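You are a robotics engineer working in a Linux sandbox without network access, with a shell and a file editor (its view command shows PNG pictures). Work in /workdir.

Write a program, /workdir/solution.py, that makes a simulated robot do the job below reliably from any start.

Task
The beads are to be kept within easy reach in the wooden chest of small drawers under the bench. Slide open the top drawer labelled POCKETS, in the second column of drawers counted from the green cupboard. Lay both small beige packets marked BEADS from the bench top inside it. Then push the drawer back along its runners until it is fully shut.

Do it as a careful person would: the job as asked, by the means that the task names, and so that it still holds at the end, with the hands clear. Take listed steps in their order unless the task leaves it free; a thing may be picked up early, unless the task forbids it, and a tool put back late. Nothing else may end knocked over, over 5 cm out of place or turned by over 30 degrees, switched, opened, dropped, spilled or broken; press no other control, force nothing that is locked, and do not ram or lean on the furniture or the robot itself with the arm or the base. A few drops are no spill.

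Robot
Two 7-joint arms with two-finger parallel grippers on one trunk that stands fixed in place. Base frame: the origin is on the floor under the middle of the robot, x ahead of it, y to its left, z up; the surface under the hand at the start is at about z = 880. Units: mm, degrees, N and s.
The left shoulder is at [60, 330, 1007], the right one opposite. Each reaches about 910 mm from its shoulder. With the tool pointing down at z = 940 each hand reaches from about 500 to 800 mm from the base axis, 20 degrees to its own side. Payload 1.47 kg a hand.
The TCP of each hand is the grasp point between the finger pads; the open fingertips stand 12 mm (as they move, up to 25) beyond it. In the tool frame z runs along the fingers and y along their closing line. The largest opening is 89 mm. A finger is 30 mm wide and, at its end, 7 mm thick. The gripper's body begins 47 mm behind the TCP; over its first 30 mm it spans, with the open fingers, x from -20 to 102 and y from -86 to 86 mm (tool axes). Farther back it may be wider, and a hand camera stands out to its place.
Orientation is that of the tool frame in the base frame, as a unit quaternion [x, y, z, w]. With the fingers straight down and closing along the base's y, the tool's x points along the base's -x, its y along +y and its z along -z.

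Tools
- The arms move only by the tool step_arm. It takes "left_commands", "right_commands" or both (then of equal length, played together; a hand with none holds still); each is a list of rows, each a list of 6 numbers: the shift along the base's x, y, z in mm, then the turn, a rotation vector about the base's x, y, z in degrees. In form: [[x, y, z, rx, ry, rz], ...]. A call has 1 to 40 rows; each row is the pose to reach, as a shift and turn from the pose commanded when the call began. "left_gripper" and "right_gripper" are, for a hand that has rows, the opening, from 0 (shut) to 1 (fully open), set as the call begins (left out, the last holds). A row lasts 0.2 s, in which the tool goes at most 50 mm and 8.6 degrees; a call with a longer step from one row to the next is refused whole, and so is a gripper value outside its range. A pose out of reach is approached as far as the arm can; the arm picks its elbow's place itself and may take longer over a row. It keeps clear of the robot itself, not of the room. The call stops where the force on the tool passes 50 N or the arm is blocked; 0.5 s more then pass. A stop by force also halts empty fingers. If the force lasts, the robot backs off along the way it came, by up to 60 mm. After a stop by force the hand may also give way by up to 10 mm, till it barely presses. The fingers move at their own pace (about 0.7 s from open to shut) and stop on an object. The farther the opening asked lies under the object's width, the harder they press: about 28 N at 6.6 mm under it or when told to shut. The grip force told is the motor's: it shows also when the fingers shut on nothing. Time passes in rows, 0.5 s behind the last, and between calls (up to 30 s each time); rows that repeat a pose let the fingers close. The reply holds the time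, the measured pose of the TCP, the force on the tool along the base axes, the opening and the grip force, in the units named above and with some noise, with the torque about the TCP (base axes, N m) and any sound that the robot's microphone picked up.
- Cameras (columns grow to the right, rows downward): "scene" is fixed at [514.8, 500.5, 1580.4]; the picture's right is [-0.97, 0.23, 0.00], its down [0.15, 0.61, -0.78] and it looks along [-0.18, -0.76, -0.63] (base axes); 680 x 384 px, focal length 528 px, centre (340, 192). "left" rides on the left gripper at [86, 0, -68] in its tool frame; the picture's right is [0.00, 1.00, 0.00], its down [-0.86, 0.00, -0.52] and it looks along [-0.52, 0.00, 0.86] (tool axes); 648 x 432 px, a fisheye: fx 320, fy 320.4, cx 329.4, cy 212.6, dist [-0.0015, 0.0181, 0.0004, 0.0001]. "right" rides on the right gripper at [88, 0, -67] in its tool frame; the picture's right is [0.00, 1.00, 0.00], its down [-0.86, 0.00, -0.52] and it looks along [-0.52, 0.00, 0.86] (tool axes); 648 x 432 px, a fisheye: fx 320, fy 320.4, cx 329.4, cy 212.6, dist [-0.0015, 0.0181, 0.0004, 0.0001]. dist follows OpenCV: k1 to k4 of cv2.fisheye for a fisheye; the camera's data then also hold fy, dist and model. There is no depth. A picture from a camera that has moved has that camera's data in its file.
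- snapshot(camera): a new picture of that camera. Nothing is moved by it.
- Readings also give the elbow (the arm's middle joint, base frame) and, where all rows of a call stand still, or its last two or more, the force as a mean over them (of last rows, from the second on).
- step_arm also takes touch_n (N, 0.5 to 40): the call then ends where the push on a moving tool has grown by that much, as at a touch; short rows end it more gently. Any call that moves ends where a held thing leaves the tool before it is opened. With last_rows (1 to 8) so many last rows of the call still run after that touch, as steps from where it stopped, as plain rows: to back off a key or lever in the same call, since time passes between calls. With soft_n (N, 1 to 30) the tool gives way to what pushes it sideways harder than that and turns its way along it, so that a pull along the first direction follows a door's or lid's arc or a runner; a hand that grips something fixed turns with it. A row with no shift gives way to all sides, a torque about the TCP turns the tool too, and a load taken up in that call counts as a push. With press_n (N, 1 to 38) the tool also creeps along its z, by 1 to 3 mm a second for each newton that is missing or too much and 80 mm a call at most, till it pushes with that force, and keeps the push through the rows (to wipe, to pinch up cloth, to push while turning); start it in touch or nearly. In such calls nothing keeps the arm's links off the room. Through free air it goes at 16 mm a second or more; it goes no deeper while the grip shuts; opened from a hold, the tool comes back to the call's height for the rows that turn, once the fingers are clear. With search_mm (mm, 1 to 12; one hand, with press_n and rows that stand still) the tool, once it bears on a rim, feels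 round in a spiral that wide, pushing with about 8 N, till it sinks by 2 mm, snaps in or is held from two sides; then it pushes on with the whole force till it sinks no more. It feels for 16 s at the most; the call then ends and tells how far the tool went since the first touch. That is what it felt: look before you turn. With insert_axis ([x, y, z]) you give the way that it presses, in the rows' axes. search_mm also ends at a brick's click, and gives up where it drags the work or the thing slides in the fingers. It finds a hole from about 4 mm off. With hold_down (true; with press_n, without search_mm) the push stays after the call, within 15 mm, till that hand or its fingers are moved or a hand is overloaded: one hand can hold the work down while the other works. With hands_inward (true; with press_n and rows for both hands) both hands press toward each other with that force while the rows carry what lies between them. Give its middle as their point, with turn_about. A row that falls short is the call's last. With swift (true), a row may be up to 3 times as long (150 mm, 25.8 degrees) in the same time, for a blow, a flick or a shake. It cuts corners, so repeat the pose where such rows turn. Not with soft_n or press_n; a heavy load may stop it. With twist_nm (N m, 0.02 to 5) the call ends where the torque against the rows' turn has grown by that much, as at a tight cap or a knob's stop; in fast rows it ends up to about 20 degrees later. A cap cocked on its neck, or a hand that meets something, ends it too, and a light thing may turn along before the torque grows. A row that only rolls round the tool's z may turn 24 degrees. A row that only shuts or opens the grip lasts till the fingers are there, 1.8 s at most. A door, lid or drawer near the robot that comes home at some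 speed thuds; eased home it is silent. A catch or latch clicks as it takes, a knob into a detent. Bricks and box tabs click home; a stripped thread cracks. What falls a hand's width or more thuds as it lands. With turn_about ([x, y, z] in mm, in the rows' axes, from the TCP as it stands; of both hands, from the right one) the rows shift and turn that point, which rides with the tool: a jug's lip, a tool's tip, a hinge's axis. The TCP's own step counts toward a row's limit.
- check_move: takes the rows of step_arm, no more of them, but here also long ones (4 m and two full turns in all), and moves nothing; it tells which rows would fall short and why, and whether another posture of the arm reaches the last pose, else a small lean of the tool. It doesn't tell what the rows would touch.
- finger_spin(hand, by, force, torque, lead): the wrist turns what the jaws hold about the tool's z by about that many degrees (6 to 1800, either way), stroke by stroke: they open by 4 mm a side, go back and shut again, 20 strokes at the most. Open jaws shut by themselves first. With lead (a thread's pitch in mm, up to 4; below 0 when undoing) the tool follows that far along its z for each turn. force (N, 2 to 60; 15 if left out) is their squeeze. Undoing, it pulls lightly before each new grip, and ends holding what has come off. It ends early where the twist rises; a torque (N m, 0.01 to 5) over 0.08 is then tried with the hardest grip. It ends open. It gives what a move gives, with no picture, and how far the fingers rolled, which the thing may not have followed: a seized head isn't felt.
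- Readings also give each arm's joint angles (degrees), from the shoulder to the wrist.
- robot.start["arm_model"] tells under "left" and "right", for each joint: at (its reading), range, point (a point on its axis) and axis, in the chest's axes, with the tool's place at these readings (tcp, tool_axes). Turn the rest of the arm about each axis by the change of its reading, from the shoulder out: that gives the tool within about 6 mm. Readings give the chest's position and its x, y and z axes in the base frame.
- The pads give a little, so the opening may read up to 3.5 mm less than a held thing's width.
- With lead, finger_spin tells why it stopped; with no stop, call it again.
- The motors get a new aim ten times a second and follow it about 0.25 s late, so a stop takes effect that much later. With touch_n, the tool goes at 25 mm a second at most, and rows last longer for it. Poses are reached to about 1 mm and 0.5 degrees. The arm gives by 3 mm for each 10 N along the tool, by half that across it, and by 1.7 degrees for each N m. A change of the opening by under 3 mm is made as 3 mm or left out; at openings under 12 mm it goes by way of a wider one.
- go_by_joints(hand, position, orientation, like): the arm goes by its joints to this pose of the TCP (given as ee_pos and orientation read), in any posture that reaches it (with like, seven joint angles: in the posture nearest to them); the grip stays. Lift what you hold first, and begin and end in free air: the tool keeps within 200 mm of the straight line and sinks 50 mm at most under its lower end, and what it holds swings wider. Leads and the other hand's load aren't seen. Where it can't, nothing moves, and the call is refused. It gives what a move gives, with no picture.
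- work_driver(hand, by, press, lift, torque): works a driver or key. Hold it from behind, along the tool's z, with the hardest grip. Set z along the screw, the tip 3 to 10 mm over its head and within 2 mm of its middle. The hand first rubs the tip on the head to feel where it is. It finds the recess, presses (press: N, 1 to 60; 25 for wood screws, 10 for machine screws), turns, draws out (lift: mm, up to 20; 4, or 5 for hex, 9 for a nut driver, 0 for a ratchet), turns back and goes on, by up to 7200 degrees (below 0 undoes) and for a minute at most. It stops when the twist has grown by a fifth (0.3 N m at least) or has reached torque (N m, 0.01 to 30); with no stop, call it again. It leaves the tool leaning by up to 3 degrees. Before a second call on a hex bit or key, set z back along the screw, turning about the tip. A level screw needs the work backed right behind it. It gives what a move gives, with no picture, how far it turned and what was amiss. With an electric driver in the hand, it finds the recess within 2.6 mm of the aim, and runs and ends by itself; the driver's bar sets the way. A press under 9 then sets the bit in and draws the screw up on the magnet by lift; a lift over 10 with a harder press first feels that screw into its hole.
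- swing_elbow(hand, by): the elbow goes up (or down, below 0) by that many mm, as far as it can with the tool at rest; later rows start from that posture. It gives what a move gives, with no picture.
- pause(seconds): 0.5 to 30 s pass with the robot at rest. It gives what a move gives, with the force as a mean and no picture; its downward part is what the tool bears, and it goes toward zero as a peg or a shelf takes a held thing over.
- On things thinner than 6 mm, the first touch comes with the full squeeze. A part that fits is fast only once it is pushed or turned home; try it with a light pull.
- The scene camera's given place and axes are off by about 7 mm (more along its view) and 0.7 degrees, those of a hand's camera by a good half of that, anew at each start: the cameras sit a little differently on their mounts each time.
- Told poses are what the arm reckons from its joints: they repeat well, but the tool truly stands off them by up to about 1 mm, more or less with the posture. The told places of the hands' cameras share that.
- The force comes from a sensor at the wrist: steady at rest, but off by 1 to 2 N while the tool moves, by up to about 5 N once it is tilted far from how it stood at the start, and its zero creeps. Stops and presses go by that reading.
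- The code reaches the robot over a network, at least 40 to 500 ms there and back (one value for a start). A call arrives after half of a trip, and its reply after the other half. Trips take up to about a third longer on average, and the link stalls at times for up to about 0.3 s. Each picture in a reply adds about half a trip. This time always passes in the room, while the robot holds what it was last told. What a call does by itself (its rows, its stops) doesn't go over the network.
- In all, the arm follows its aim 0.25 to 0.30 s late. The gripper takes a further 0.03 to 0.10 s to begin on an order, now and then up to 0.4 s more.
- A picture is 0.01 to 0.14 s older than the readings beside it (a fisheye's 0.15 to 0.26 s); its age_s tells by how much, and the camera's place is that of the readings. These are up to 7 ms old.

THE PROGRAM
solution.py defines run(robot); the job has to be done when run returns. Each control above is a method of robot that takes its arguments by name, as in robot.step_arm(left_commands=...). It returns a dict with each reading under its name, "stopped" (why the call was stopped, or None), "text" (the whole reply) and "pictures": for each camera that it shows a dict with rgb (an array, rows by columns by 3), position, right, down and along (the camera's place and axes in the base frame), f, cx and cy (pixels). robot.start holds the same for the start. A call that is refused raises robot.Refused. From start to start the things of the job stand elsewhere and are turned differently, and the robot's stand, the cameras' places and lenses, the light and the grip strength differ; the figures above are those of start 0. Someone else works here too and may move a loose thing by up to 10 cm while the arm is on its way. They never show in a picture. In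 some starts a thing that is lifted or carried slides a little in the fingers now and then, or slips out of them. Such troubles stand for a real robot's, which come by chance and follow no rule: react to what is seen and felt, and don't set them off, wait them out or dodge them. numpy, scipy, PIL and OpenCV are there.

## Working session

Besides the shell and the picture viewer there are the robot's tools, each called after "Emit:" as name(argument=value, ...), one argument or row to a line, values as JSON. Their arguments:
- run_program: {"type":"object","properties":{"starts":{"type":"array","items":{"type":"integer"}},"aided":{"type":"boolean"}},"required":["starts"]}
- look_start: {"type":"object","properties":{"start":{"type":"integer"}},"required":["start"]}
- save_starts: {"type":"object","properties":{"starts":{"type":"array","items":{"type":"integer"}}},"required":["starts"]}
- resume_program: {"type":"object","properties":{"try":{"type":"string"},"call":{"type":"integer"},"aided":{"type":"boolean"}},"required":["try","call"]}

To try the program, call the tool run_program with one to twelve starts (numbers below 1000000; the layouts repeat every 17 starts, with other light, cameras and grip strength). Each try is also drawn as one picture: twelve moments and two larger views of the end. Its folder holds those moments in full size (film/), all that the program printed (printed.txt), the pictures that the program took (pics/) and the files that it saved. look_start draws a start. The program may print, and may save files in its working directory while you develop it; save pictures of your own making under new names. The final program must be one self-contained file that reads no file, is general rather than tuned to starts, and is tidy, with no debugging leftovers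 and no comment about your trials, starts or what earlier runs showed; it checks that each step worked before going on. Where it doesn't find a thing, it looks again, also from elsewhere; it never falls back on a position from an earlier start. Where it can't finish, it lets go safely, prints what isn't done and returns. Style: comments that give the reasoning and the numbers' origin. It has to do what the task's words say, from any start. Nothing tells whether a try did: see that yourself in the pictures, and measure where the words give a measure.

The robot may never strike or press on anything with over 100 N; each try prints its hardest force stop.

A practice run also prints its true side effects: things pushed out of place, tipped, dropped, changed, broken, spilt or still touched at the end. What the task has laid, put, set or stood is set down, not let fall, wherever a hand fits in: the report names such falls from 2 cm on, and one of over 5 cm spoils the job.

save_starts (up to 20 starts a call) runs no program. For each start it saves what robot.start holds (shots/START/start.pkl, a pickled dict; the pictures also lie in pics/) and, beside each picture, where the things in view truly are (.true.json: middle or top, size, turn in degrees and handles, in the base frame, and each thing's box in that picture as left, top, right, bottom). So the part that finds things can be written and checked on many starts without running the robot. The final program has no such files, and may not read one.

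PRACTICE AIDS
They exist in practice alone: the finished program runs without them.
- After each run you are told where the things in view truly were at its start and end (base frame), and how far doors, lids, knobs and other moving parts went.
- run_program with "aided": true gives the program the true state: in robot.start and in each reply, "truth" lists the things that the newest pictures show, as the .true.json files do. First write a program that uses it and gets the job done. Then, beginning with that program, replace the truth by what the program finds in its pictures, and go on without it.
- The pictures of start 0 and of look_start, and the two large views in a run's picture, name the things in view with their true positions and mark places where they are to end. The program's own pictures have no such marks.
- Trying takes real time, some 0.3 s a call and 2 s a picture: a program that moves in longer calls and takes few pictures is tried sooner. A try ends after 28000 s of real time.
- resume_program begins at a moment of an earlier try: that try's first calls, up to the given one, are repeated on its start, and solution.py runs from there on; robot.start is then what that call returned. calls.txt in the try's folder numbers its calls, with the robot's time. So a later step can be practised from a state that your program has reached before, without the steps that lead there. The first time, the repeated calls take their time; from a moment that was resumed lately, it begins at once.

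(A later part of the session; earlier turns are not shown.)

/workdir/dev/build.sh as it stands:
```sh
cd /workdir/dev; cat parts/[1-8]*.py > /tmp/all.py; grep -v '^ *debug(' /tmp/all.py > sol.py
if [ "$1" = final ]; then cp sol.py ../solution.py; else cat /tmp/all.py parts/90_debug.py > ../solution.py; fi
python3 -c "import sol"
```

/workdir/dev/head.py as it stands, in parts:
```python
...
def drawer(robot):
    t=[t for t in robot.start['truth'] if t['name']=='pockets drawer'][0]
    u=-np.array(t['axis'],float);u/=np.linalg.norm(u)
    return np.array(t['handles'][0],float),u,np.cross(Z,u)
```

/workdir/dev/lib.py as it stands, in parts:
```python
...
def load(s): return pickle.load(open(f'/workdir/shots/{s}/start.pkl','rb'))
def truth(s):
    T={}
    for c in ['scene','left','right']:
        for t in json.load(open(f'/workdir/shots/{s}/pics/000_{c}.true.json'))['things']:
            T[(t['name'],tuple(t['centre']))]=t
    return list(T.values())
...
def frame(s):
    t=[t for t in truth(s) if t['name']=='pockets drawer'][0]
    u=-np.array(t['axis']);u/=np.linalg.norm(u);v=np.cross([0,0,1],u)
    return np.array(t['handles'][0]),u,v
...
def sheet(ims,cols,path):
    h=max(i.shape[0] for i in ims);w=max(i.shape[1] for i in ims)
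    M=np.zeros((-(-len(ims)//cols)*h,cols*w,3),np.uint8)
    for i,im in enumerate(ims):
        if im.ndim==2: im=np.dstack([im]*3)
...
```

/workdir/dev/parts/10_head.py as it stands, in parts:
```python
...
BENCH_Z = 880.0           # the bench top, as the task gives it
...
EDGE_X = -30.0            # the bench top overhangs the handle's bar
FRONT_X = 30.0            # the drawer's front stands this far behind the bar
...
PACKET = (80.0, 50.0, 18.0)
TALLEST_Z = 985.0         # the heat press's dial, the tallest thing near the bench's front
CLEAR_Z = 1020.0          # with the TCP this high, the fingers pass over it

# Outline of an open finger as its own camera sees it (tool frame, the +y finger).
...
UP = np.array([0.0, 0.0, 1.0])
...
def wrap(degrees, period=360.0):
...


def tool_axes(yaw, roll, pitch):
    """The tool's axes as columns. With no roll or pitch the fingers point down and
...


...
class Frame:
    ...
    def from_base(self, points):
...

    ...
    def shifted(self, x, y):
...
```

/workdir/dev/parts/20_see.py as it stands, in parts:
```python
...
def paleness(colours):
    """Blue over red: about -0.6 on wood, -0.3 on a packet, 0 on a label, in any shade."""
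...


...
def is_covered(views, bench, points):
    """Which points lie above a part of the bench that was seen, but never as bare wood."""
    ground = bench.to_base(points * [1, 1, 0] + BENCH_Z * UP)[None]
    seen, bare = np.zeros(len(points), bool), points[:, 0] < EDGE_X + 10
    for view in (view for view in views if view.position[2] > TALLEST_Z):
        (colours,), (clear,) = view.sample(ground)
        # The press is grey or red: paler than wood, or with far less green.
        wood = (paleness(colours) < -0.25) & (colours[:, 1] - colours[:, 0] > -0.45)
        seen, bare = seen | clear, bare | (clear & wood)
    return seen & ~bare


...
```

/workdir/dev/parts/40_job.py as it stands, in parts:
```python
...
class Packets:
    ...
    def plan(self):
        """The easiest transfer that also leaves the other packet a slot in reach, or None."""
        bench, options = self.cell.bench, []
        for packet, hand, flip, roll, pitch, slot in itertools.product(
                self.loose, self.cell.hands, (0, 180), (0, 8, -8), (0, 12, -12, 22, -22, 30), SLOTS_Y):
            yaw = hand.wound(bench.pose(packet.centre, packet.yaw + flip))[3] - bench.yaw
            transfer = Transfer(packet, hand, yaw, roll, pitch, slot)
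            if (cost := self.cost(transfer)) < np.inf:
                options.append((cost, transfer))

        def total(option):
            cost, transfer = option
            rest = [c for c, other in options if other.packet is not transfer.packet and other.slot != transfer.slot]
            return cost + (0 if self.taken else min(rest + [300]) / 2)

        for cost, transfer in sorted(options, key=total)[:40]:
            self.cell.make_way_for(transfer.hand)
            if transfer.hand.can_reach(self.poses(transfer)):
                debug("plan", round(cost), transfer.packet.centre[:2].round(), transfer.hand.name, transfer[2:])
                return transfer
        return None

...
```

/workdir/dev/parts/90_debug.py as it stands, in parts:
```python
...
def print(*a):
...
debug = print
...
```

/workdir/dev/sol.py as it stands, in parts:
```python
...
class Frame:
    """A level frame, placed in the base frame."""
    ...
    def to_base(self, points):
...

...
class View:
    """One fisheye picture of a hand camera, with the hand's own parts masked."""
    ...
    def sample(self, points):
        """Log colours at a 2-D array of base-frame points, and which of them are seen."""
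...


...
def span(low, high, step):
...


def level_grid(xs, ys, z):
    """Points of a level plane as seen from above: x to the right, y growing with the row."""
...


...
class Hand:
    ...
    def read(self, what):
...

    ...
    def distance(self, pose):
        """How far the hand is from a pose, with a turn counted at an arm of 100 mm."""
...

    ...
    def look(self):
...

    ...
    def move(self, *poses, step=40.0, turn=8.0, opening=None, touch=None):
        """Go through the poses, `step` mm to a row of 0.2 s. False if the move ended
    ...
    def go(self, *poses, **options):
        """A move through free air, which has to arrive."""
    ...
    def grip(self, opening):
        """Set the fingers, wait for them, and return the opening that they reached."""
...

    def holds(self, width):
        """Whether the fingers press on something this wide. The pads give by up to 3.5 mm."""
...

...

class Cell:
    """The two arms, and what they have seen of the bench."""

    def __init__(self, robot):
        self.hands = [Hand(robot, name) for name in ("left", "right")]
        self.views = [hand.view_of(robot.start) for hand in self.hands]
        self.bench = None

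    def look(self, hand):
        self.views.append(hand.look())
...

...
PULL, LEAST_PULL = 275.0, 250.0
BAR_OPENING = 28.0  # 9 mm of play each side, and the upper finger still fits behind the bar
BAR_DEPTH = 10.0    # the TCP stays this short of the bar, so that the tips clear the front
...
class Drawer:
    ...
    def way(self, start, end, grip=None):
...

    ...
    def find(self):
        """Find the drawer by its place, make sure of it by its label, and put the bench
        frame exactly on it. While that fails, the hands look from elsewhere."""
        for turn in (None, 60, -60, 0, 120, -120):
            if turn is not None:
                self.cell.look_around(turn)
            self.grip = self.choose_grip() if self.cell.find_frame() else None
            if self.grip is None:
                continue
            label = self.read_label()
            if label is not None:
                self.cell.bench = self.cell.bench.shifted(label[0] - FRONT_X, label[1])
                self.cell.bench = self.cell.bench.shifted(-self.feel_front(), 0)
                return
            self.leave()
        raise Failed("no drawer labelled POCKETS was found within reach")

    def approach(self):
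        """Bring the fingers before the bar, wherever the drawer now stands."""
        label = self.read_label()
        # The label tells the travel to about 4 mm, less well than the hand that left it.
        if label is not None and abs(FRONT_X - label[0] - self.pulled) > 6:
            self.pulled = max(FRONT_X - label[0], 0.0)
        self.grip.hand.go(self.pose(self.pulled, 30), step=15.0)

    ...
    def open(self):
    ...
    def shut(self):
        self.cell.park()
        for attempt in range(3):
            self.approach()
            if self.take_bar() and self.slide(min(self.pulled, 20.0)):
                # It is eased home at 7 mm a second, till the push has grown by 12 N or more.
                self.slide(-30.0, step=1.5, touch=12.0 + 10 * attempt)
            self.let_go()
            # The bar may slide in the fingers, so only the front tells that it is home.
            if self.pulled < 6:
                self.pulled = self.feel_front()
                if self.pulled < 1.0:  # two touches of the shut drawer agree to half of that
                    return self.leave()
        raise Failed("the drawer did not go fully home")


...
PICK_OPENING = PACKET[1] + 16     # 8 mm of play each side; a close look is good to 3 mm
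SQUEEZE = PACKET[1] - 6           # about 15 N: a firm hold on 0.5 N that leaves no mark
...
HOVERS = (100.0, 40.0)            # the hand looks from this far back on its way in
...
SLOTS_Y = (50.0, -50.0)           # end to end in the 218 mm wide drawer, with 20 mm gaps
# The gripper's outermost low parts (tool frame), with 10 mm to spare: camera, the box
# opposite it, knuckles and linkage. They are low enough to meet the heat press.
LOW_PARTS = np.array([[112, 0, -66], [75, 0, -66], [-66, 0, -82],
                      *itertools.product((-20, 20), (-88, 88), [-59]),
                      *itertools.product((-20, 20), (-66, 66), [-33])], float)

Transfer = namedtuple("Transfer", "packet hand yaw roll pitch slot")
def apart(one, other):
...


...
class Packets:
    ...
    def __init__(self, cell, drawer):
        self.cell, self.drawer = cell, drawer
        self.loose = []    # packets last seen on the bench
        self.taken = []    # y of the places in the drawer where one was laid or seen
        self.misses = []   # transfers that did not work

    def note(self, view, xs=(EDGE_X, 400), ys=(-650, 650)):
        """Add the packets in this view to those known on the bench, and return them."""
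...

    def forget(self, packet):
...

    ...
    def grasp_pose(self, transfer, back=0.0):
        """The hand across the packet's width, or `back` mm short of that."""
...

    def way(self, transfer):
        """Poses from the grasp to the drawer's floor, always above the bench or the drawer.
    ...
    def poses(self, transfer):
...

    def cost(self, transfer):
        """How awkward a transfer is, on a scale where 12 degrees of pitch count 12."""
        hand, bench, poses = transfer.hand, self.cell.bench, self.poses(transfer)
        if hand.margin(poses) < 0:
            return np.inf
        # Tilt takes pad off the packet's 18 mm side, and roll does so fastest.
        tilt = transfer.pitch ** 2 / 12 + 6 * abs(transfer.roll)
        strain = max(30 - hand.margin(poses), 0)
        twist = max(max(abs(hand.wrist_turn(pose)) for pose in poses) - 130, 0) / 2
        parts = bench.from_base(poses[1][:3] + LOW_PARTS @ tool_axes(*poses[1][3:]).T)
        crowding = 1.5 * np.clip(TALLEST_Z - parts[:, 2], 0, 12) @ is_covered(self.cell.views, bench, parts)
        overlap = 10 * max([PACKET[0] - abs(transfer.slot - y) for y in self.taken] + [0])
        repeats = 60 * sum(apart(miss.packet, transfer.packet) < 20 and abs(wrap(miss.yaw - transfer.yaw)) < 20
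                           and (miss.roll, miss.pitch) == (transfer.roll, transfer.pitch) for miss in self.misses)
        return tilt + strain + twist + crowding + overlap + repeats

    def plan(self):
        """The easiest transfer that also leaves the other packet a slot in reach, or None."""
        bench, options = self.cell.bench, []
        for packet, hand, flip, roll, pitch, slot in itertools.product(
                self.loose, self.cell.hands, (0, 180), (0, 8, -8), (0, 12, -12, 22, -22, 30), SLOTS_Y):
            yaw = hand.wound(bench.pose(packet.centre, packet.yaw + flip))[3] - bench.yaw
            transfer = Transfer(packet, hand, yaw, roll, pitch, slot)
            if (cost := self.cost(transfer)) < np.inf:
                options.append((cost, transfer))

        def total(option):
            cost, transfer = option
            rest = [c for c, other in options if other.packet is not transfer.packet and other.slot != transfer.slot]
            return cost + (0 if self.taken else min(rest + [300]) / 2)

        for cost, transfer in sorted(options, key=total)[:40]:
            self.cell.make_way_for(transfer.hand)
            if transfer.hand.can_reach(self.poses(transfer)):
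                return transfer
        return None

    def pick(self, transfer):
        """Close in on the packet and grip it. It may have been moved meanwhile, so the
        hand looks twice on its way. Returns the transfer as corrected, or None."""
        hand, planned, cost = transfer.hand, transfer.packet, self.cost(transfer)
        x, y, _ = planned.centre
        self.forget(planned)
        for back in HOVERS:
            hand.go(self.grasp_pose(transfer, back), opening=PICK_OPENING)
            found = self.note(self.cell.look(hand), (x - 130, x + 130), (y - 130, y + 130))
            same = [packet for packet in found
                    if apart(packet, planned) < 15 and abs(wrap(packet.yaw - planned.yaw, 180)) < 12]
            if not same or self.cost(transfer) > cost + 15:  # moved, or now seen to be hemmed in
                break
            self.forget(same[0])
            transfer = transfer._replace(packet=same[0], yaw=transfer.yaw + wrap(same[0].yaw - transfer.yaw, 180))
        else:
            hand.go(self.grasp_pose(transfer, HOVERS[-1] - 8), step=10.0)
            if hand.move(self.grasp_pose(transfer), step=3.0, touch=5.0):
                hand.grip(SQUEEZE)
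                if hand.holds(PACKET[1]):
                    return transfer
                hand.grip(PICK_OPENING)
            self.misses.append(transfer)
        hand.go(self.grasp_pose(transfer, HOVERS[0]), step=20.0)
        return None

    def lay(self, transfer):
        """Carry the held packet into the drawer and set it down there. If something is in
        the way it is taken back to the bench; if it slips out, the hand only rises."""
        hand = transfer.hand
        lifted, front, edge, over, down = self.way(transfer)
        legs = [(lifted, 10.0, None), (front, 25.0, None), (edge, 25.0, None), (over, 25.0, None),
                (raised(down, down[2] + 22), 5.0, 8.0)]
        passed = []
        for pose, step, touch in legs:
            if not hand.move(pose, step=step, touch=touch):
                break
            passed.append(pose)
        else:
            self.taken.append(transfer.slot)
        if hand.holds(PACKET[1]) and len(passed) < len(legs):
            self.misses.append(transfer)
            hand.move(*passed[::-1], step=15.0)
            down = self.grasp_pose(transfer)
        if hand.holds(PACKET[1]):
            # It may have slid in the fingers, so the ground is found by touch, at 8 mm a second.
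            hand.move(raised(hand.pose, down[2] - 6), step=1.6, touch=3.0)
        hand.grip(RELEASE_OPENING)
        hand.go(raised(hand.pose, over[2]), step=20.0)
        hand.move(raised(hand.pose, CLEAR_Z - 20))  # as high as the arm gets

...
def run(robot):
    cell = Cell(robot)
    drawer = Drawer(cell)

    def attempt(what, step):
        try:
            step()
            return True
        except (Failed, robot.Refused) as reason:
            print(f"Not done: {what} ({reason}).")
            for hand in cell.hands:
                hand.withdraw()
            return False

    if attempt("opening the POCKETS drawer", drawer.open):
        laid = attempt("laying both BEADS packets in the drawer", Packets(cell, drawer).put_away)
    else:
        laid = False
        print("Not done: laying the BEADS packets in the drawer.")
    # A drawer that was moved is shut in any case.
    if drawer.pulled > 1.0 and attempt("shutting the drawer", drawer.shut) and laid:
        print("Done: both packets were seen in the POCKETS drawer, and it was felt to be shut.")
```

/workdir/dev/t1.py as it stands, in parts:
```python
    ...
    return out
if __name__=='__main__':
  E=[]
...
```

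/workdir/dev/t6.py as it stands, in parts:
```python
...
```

View /workdir/runs/012_start3/film.png

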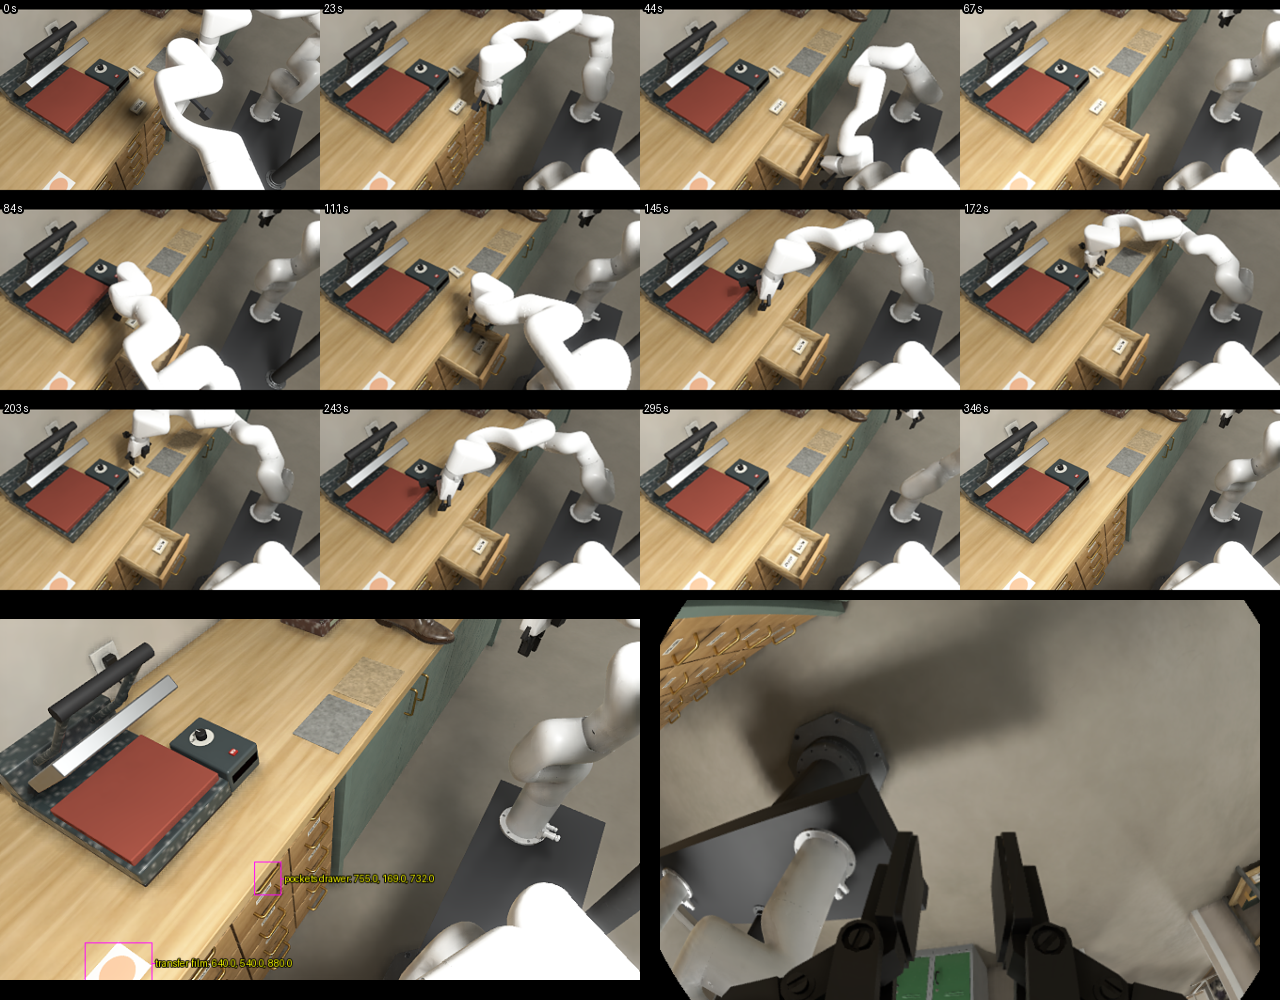

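```bash
cd /workdir/dev; cut -c1-210 ../runs/012_start3*/log.txt | sed -n 126,185p; ls ../runs/012_start3/film ../runs/012_start3/pics | head -80; python3 -c "
import lib,numpy as np
for s in [3]:
    H,u,v=lib.frame(s)
    for t in lib.truth(s):
        c=np.array(t['centre'])-H
        print(t['name'],round(c@u),round(c@v),t['centre'][2],t.get('size'),t.get('yaw'))
"
```

```text
packets [([174.0, -280.0], 166, (0.89))]
  [132] 211s r [723.1, -110.3, 939.4] q[1, 45, 34, 65, -33, 68, 49] F[0.1, 0.4, 0.1] w66.0/0
  [133] 214s r [727.2, -112.1, 921.8] q[0, 46, 33, 66, -34, 66, 49] F[-0.2, -1.1, -0.1] w65.7/0 stopped in row 9 (right hand): TOUCH
  [134] 215s r [708.5, -106.7, 1005.2] q[2, 41, 34, 60, -30, 76, 47] F[-0.1, 0.9, -0.4] w66.0/0
  [136] 218s r [599.0, 168.5, 1049.9] q[16, 43, 48, 62, -36, 62, 13] F[-0.1, 0.6, 0.0] w88.8/0
  [138] snap right
packets [([173.0, -280.0], 166, (0.72))]
  [139] check_move right hand would fall short: row 4, 5, 6, 7, 8, 9 (row 4: the arm is stretched; short by 7.0 mm and 3.0 degrees; another posture of the arm reaches the last pose)
  [140] check_move right hand would fall short: row 4, 5, 6, 7, 8, 24, 25, 26 (row 4: the arm is stretched; short by 19.0 mm and 9.0 degrees; another posture of the arm reaches the last pos
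  [141] check_move right hand would fall short: row 4, 5, 6, 7, 8, 9, 10, 11, 12, 13, 14 (row 4: the arm is stretched; short by 26.0 mm and 12.0 degrees; another posture of the arm reaches 
plan 93 [ 173. -280.] right ((-14.00), 0, 30, 50.0)
  [143] 225s r [675.5, -98.3, 995.7] q[0, 23, 30, 94, -41, 49, 64] F[0.2, 0.4, 0.1] w66.0/0
  [145] snap right
packets [([175.0, -280.0], 166, (0.9))]
  [146] 229s r [706.2, -106.5, 944.7] q[0, 31, 29, 91, -47, 46, 66] F[0.3, 0.5, 0.1] w66.0/0
  [148] snap right
packets [([174.0, -280.0], 166, (0.85))]
  [149] 232s r [709.6, -106.5, 937.7] q[0, 32, 29, 90, -48, 45, 66] F[0.0, 0.6, 0.1] w66.0/0
  [150] 234s r [719.2, -109.5, 919.2] q[1, 34, 27, 89, -49, 44, 67] F[-0.8, 0.1, 0.5] w66.0/0 stopped in row 10 (right hand): TOUCH
  [151] 237s r [676.0, -98.0, 995.3] q[0, 23, 31, 94, -42, 50, 64] F[0.2, 0.3, -0.5] w66.0/0
  [153] 239s r [599.6, 168.1, 1048.5] q[16, 43, 47, 62, -36, 62, 14] F[0.3, 0.3, 0.4] w88.8/0
  [155] snap right
packets [([173.0, -280.0], 166, (0.71))]
  [156] check_move right hand would fall short: row 4, 5, 6, 7, 8, 9 (row 4: the arm is stretched; short by 8.0 mm and 3.0 degrees; another posture of the arm reaches the last pose)
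  [157] check_move right hand would fall short: row 4, 5, 6, 7, 8, 24, 25, 26 (row 4: the arm is stretched; short by 20.0 mm and 9.0 degrees; another posture of the arm reaches the last pos
  [158] check_move right hand would fall short: row 4, 5, 6, 7, 8, 9, 10, 11, 12 (row 4: the arm is stretched; short by 26.0 mm and 12.0 degrees; another posture of the arm reaches the last
plan 96 [ 173. -280.] right ((-14.00), 8, 12, 50.0)
  [160] 246s r [704.1, -121.4, 1007.6] q[-7, 34, 36, 73, -23, 65, 45] F[0.1, 0.4, 0.1] w66.0/0
  [162] snap right
packets [([175.0, -280.0], 166, (0.93))]
  [163] 250s r [720.3, -116.9, 950.8] q[-6, 40, 36, 74, -27, 59, 46] F[-0.1, 0.3, 0.2] w66.0/0
  [165] snap right
packets [([174.0, -280.0], 166, (0.86))]
  [166] 253s r [721.2, -116.8, 943.0] q[-6, 41, 36, 74, -27, 58, 47] F[-0.2, 0.5, 0.3] w66.0/0
  [167] 256s r [728.7, -114.1, 912.3] q[-5, 44, 34, 74, -28, 55, 47] F[0.0, 0.4, 0.1] w66.0/0
  [168] 257s r [728.6, -114.2, 912.5] q[-5, 44, 34, 74, -28, 55, 47] F[-0.1, 0.1, 0.5] w50.4/16
  [169] 259s r [728.4, -114.7, 944.0] q[-5, 42, 35, 71, -27, 60, 46] F[-0.3, 0.6, -0.9] w50.4/17
  [170] 262s r [578.6, -113.4, 943.7] q[-19, 13, 45, 114, -15, 44, 48] F[0.1, 0.7, -0.3] w50.4/17
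  [171] 266s r [560.1, 98.7, 944.2] q[-2, 42, 58, 86, -38, 59, -30] F[-0.1, 0.3, -0.3] w50.4/16
  [172] 268s r [439.8, 215.5, 943.7] q[16, 46, 57, 77, -34, 65, -18] F[-0.1, 0.8, -0.3] w50.4/16
  [173] 276s r [439.0, 216.4, 748.4] q[19, 60, 47, 85, -46, 45, -13] F[0.0, 0.5, -0.4] w50.4/16
  [174] 279s r [439.0, 216.0, 734.5] q[20, 62, 46, 84, -46, 44, -12] F[0.0, 0.6, 0.4] w50.4/16 stopped in row 11 (right hand): TOUCH
  [175] 281s r [439.0, 216.0, 734.5] q[20, 62, 46, 84, -46, 44, -12] F[-0.2, 0.4, 0.3] w59.7/0
  [176] 284s r [439.1, 216.1, 944.3] q[16, 46, 57, 77, -34, 65, -18] F[0.3, 0.6, 0.1] w59.1/0
  [177] 285s r [439.0, 215.9, 1000.5] q[18, 44, 57, 70, -32, 73, -20] F[-0.2, 0.5, 0.3] w59.7/0
  [179] 288s r [414.1, 169.1, 1050.8] q[29, 21, 41, 87, -39, 71, 78] F[0.1, 0.4, 0.0] w88.8/0
  [181] snap right
in drawer [([-120.2, 50.0], 268, (0.9)), ([-120.2, -51.0], 90, (0.88))]
  [183] 296s r [249.9, -659.4, 1059.9] q[-19, -24, -34, 120, -13, 80, 67] F[-0.2, 0.6, 0.5] w88.8/0
  [184] 297s r [249.9, -658.9, 1059.4] q[-67, -20, 6, 121, 2, 78, 53] F[-0.1, 0.4, 0.2] w88.8/0
  [185] 302s r [250.1, -69.4, 1027.2] q[-1, -43, 40, 134, 26, 83, -23] F[-0.8, 0.8, 0.1] w27.6/0
  [186] 304s r [250.6, 70.4, 1020.0] q[-4, -15, 62, 115, 14, 73, -37] F[0.1, 0.6, 0.3] w27.6/0
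  [187] 307s r [251.0, 170.1, 799.7] q[40, 34, 45, 115, -73, 62, 40] F[0.3, 0.5, 0.1] w27.6/0
  [189] snap right
label 0.87 [-239.2   -0.4  777.9]
label at [-237.3   -1.9  776.5]
  [190] 309s r [268.0, 170.6, 775.6] q[40, 38, 43, 114, -77, 61, 42] F[0.2, 0.7, 0.4] w27.6/0
  [191] 311s r [285.4, 169.9, 750.6] q[41, 41, 40, 112, -80, 59, 42] F[0.2, 0.4, 0.2] w27.6/0
  [192] 313s r [285.9, 169.7, 751.8] q[40, 41, 40, 112, -80, 59, 42] F[1.6, 0.5, 1.8] w9.9/28
  [193] 318s r [526.4, 169.5, 747.4] q[41, 54, 22, 93, -107, 59, 44] F[-4.8, -0.9, 2.0] w9.6/28
../runs/012_start3/film:
00_0s.png
01_23s.png
02_44s.png
03_67s.png
04_84s.png
05_111s.png
06_145s.png
07_172s.png
08_203s.png
09_243s.png
10_295s.png
11_346s.png

../runs/012_start3/pics:
000_left.json
000_left.png
000_right.json
000_right.png
000_scene.json
000_scene.png
016_right.json
016_right.png
040_left.json
040_left.png
043_left.json
043_left.png
049_left.json
049_left.png
053_left.json
053_left.png
073_left.json
073_left.png
081_right.json
081_right.png
084_right.json
084_right.png
092_right.json
092_right.png
098_right.json
098_right.png
101_right.json
101_right.png
109_right.json
109_right.png
115_right.json
115_right.png
118_right.json
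118_right.png
126_right.json
126_right.png
133_right.json
133_right.png
136_right.json
136_right.png
144_right.json
144_right.png
153_right.json
153_right.png
156_right.json
156_right.png
164_right.json
164_right.png
171_right.json
171_right.png
175_right.json
175_right.png
182_right.json
182_right.png
190_right.json
190_right.png
193_right.json
193_right.png
211_right.json
211_right.png
220_right.json
220_right.png
pockets drawer 195 0 732.0 None None
sealed beads packet 33 -95 889.0 [80.0, 50.0, 18.0] 88.0
sealed beads packet 173 -281 889.0 [80.0, 50.0, 18.0] 166.0
stiff felt sleeve 80 -449 882.0 [200.0, 150.0, 4.0] -90.0
heat press power key 190 -149 967.0 None None
```

```bash
cd /workdir/dev; cat > t8.py <<'E'
import pickle,numpy as np,cv2,lib,sol
from sol import *
def V(path):
    d=pickle.load(open(path,'rb'));return View(d['picture'],d['tcp'],d['axes'],d['opening'],d['error']),d['bench'] and Frame(*d['bench'])
if __name__=='__main__':
  ims=[]
  for z in (880,950,960):
    for n in (64,74,30,162):
        v,B=V('../runs/012_start3/view%03d.pkl'%n)
        g=level_grid(span(100,420,1),span(-340,-60,1),z)
        c,_=v.sample(B.to_base(g));im=np.clip((np.exp(c)-8),0,255)
        im=(255*(im/255)**0.6).astype(np.uint8).copy()
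        for x in range(100,421,50): cv2.line(im,(x-100,0),(x-100,6),(0,255,0)); 
        for y in range(-300,-59,50): cv2.line(im,(0,y+340),(6,y+340),(0,255,0))
        ims.append(im)
  lib.sheet(ims,4,'/tmp/s.png')
E
python3 t8.py
```

```text
(no output)
```

View /tmp/s.png

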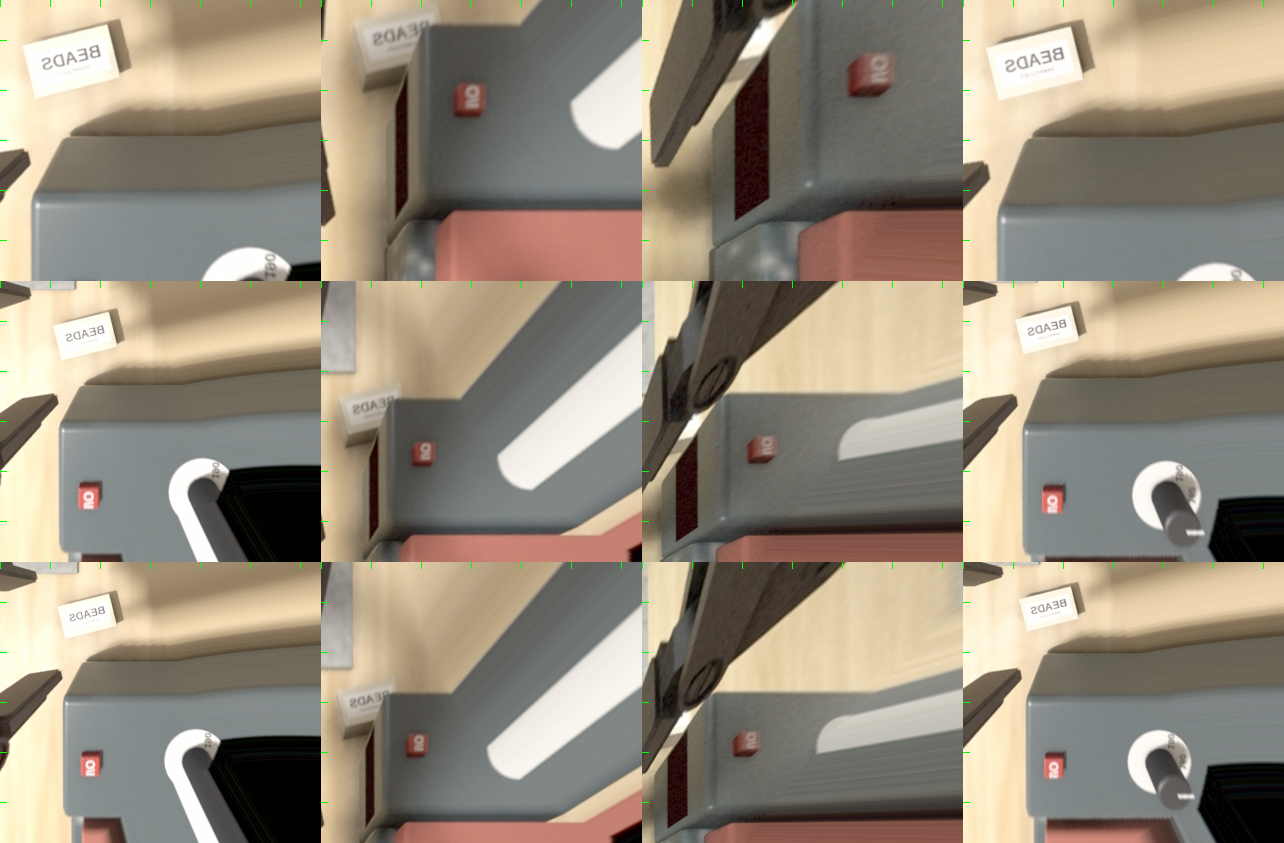

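```bash
cd /workdir/dev; cat > t9.py <<'E'
from t8 import *
v,B=V('../runs/012_start3/view162.pkl')
P=[([727.6,-111.9,922.1],0,12),([721.2,-110.1,927.1],0,22),([727.3,-104.8,942.2],-8,12),([717.1,-102.2,944.2],-8,22),([719.2,-109.5,919.2],0,30),([728.7,-114.1,912.3],8,12)]
for p,r,pi in P:
    t=B.from_base(p);A=tool_axes(-14,r,pi)
    e=np.array([[x,-207,960] for x in np.arange(165,260,1.)]+[[165,y,960] for y in np.arange(-207,-150,1.)])
    q=(e-t)@A
    k=[np.abs(q[:95,0]-x).argmin() for x in (-15,0,15)]
    print(r,pi,t.round(1),'corner',q[0].round(1),[q[i].round(1).tolist() for i in k])
for s in range(17):
    H,u,w=lib.frame(s);o=[]
    for t in lib.truth(s):
        c=np.array(t['centre'])-H
        if 'beads' in t['name']: o.append((round(c@u),round(c@w),round(wrap(t['yaw']-np.degrees(np.arctan2(u[1],u[0])),180))))
        if 'key' in t['name']: o.append(('key',round(c@u),round(c@w)))
    print(s,o)
E
python3 t9.py
```

```text
0 12 [ 169.  -279.4  922.1] corner [-13.1 -69.3 -41.5] [[-13.1, -69.3, -41.5], [0.2, -72.7, -38.7], [15.4, -76.5, -35.5]]
0 22 [ 162.6 -277.6  927.1] corner [ -1.4 -69.1 -36. ] [[-1.4, -69.1, -36.0], [0.4, -69.6, -35.3], [14.8, -73.5, -29.5]]
-8 12 [ 168.7 -272.3  942.2] corner [-13.5 -59.4 -29.8] [[-13.5, -59.4, -29.8], [-0.1, -62.7, -27.4], [15.2, -66.6, -24.7]]
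-8 22 [ 158.5 -269.8  944.2] corner [  0.9 -59.7 -25.9] [[0.9, -59.7, -25.9], [0.9, -59.7, -25.9], [14.6, -63.3, -20.9]]
0 30 [ 160.6 -277.   919.2] corner [  9.4 -69.  -41.7] [[9.4, -69.0, -41.7], [9.4, -69.0, -41.7], [15.3, -70.7, -38.3]]
8 12 [ 170.1 -281.6  912.3] corner [-14.8 -77.1 -41.3] [[-14.8, -77.1, -41.3], [0.3, -80.9, -37.6], [15.4, -84.7, -33.8]]
0 [(24, -45, 56), (50, -153, -76), ('key', 190, -149)]
1 [(101, 17, 49), (36, -298, 73)]
2 [(24, 68, 31), (88, -86, -14), ('key', 190, -149)]
3 [(33, -95, 88), (173, -281, -14), ('key', 190, -149)]
4 [(66, -54, -77), (86, -236, 26), ('key', 190, -149)]
5 [(84, 59, 10), (97, -275, 16), ('key', 190, -149)]
6 [(14, -141, 15), (5, -306, 88), ('key', 190, -149)]
7 [(29, -22, -53), (23, -157, 84), ('key', 190, -149)]
8 [(19, -280, -88), (116, -288, 16), ('key', 190, -149)]
9 [(9, -239, -12), (101, -31, 16), ('key', 190, -149)]
10 [(17, -136, -65), (141, -298, 7), ('key', 190, -149)]
11 [(9, -179, -61), (11, -284, -6), ('key', 190, -149)]
12 [(13, 33, -86), (43, -224, 81), ('key', 190, -149)]
13 [(4, -6, 66), (58, -195, -21), ('key', 190, -148)]
14 [(186, -342, 86), (64, -228, 27), ('key', 190, -149)]
15 [(62, -135, 30), (172, -303, 72), ('key', 190, -149)]
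16 [(44, -6, 79), (34, -280, 69), ('key', 190, -149)]
```

```bash
cd /workdir/dev; cp -r parts parts_v1; python3 - <<'E'
import re
def sub(path,a,b):
    s=open(path).read(); assert s.count(a)==1,(path,a,s.count(a)); open(path,'w').write(s.replace(a,b))
H,S,A,J=['parts/%s.py'%n for n in ('10_head','20_see','30_hand','40_job')]
sub(H,'''TALLEST_Z = 985.0         # the heat press's dial, the tallest thing near the bench's front
CLEAR_Z = 1020.0          # with the TCP this high, the fingers pass over it
''','''PRESS_Z = 960.0           # the top of the heat press's front part; its key is 7 mm higher
CLEAR_Z = 1020.0          # with the TCP this high, the fingers pass over that and its dial
''')
sub(S,'''    """Which points lie above a part of the bench that was seen, but never as bare wood."""
    ground = bench.to_base(points * [1, 1, 0] + BENCH_Z * UP)[None]
    seen, bare = np.zeros(len(points), bool), points[:, 0] < EDGE_X + 10
    for view in (view for view in views if view.position[2] > TALLEST_Z):
        (colours,), (clear,) = view.sample(ground)
        # The press is grey or red: paler than wood, or with far less green.
        wood = (paleness(colours) < -0.25) & (colours[:, 1] - colours[:, 0] > -0.45)
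        seen, bare = seen | clear, bare | (clear & wood)
    return seen & ~bare
''','''    """Which points over the bench may lie inside something. A point is free once bare
    wood was seen through it or right under it; one that was never in view counts as free."""
    places = bench.to_base([points, points * [1, 1, 0] + BENCH_Z * UP])
    seen, free = np.zeros(len(points), bool), points[:, 0] < EDGE_X + 10
    for view in (view for view in views if view.position[2] > PRESS_Z + 25):
        colours, clear = view.sample(places)
        # The press is grey or red: paler than wood, or with far less green.
        wood = (paleness(colours) < -0.25) & (colours[..., 1] - colours[..., 0] > -0.45)
        seen, free = seen | clear[1], free | (clear & wood).any(axis=0)
    return seen & ~free
''')
sub(J,'''# The gripper's outermost low parts (tool frame), with 10 mm to spare: camera, the box
# opposite it, knuckles and linkage. They are low enough to meet the heat press.
LOW_PARTS = np.array([[112, 0, -66], [75, 0, -66], [-66, 0, -82],
                      *itertools.product((-20, 20), (-88, 88), [-59]),
                      *itertools.product((-20, 20), (-66, 66), [-33])], float)
''','''ROLLS, PITCHES = (0, 8, -8, 13, -13), (0, 12, -12, 22, -22, 30)
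# The parts of the gripper that are low enough to meet the heat press (tool frame, at
# PICK_OPENING): camera, the box opposite it, and the fingers' linkage up to the knuckles.
LOW_PARTS = np.array([[102, 0, -66], [65, 0, -66], [-56, 0, -82]] + [
    [x, side * y, z] for x in (-15, 15) for side in (1, -1) for y, z in ((60, -27), (70, -38), (79, -59))], float)
''')
sub(J,'''        self.misses = []   # transfers that did not work
''','''        self.close = []    # packets whose surroundings were seen from close by
        self.misses = []   # transfers that did not work
''')
sub(J,'''    def cost(self, transfer):
''','''    def crowding(self, transfer):
        """0 if the gripping hand has 12 mm of room all round, and 1 more for each 6 mm less."""
        pose, bench = self.grasp_pose(transfer), self.cell.bench
        spares = np.array([12, 6, 0, -6])[:, None]
        outward = LOW_PARTS * [1, 1, 0] / np.linalg.norm(LOW_PARTS[:, :2], axis=1)[:, None]
        parts = bench.from_base(pose[:3] + (LOW_PARTS + spares[..., None] * outward) @ tool_axes(*pose[3:]).T)
        covered = is_covered(self.cell.views, bench, parts.reshape(-1, 3)).reshape(parts.shape[:2])
        return (covered & (parts[..., 2] < PRESS_Z + spares)).any(axis=1).sum()

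    def cost(self, transfer):
''')
sub(J,'''        hand, bench, poses = transfer.hand, self.cell.bench, self.poses(transfer)
''','''        hand, poses = transfer.hand, self.poses(transfer)
''')
sub(J,'''        parts = bench.from_base(poses[1][:3] + LOW_PARTS @ tool_axes(*poses[1][3:]).T)
        crowding = 1.5 * np.clip(TALLEST_Z - parts[:, 2], 0, 12) @ is_covered(self.cell.views, bench, parts)
''','')
sub(J,'''        repeats = 60 * sum(apart(miss.packet, transfer.packet) < 20 and abs(wrap(miss.yaw - transfer.yaw)) < 20
                           and (miss.roll, miss.pitch) == (transfer.roll, transfer.pitch) for miss in self.misses)
        return tilt + strain + twist + crowding + overlap + repeats
''','''        # After a miss, another roll helps more than another pitch.
        repeats = sum(40 + 40 * (miss.pitch == transfer.pitch) for miss in self.misses
                      if apart(miss.packet, transfer.packet) < 20 and miss.roll == transfer.roll
                      and abs(wrap(miss.yaw - transfer.yaw)) < 20)
        return tilt + strain + twist + 35 * self.crowding(transfer) + overlap + repeats
''')
sub(J,"(0, 180), (0, 8, -8), (0, 12, -12, 22, -22, 30), SLOTS_Y):","(0, 180), ROLLS, PITCHES, SLOTS_Y):")
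sub(J,'''debug("plan", round(cost), transfer''','''debug("plan", round(cost), self.crowding(transfer), transfer''')
a=open(J).read()
i=a.index('    def pick(self, transfer):');j=a.index('    def lay(self, transfer):')
a=a[:i]+'''    def close_in(self, transfer):
        """Bring the open fingers over the packet. It may have been moved meanwhile, so the
        hand looks twice on its way. Returns the transfer as corrected, or None."""
        hand, planned = transfer.hand, transfer.packet
        x, y, _ = planned.centre
        # A tight place is accepted only if the plan was made from a close look at it.
        accepted = self.crowding(transfer) if any(planned is packet for packet in self.close) else 0
        for back in HOVERS:
            hand.go(self.grasp_pose(transfer, back), opening=PICK_OPENING)
            self.forget(transfer.packet)
            found = self.note(self.cell.look(hand), (x - 130, x + 130), (y - 130, y + 130))
            same = [packet for packet in found
                    if apart(packet, planned) < 15 and abs(wrap(packet.yaw - planned.yaw, 180)) < 12]
            self.close += same
            if not same or self.crowding(transfer) > accepted:
                return None
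            transfer = transfer._replace(packet=same[0], yaw=transfer.yaw + wrap(same[0].yaw - transfer.yaw, 180))
        return transfer

    def pick(self, planned):
        """Grip the packet. Returns the transfer as corrected, or None with the hand drawn back."""
        hand, transfer = planned.hand, self.close_in(planned)
        if transfer is not None:
            grasp = self.grasp_pose(transfer)
            hand.go(self.grasp_pose(transfer, HOVERS[-1] - 8), step=10.0)
            # A touch within the last millimetres is that of the fingertips on the bench.
            if hand.move(grasp, step=3.0, touch=5.0) or hand.distance(grasp) < 4:
                hand.grip(SQUEEZE)
                if hand.holds(PACKET[1]):
                    self.forget(transfer.packet)
                    return transfer
                hand.grip(PICK_OPENING)
            self.misses.append(transfer)
        hand.go(self.grasp_pose(transfer or planned, HOVERS[0]), step=20.0)
        return None

'''+a[j:]
open(J,'w').write(a)
# drawer
sub(J,'''                self.cell.bench = self.cell.bench.shifted(label[0] - FRONT_X, label[1])
''','''                # Across the bench the label is good to 7 mm, and the bench edge to 3 as a rule.
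                depth = label[0] - FRONT_X
                self.cell.bench = self.cell.bench.shifted(depth if abs(depth) > 10 else 0, label[1])
''')
sub(J,'''        # The label tells the travel to about 4 mm, less well than the hand that left it.
        if label is not None and abs(FRONT_X - label[0] - self.pulled) > 6:
''','''        # The label tells the travel to 7 mm, less well than the hand that left it.
        if label is not None and abs(FRONT_X - label[0] - self.pulled) > 10:
''')
sub(J,'''                if self.pulled < 1.0:  # two touches of the shut drawer agree to half of that
''','''                if self.pulled < SHUT:
''')
sub(J,'''BAR_OPENING = 28.0 ''','''SHUT = 1.5          # a touch is good to about 1 mm, as the told poses are
BAR_OPENING = 28.0 ''')
sub(J,"    if drawer.pulled > 1.0 and","    if drawer.pulled > SHUT and")
sub(J,'''class Cell:
''','''class Cell:
''')
E
grep -n TALLEST parts/*; sh build.sh; time python3 t6.py 2>&1 | cut -c1-150 | head -20
```

```text
--- 0
     [499, 459, 470, 467, 430, 385, 344] [10, 10, 10, 10, 42, 30, 30] 0.3s
     [484, 434, 446, 426, 376, 415, 386] [-113, -110, -110, -112, 44, 25, 25] 0.2s
--- 1
     [586, 552, 561, 486, 432, 355, 309] [-122, -122, -122, -121, -79, -81, -81] 0.3s
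     [571, 536, 546, 532, 616, 578, 552] [48, 48, 48, 47, 46, 37, 37] 0.2s
--- 2
     [518, 479, 490, 486, 432, 365, 320] [41, 41, 41, 41, -79, -74, -74] 0.3s
     [538, 525, 534, 478, 453, 374, 337] [9, 9, 9, 11, -65, -61, -61] 0.2s
--- 3
     [571, 536, 545, 534, 474, 399, 359] [114, 114, 114, 114, 115, 119, 119] 0.3s
     [614, 601, 609, 478, 548, 571, 550] [-33, -32, -32, -37, 49, 35, 35] 0.1s
--- 4
     [542, 505, 515, 475, 426, 324, 273] [-54, -54, -54, -52, -64, -71, -71] 0.4s
     [607, 584, 592, 548, 410, 333, 292] [64, 63, 63, 66, -63, -58, -58] 0.2s
--- 5
     [502, 484, 494, 438, 425, 374, 337] [21, 20, 20, 21, -78, -61, -61] 0.3s
     [537, 524, 533, 468, 548, 571, 550] [-5, -5, -5, -7, 49, 35, 35] 0.2s
--- 6
     [615, 582, 591, 596, 517, 407, 368] [43, 43, 43, 43, -67, -76, -76] 0.3s
real	0m14.153s
user	0m13.709s
sys	0m0.611s
```

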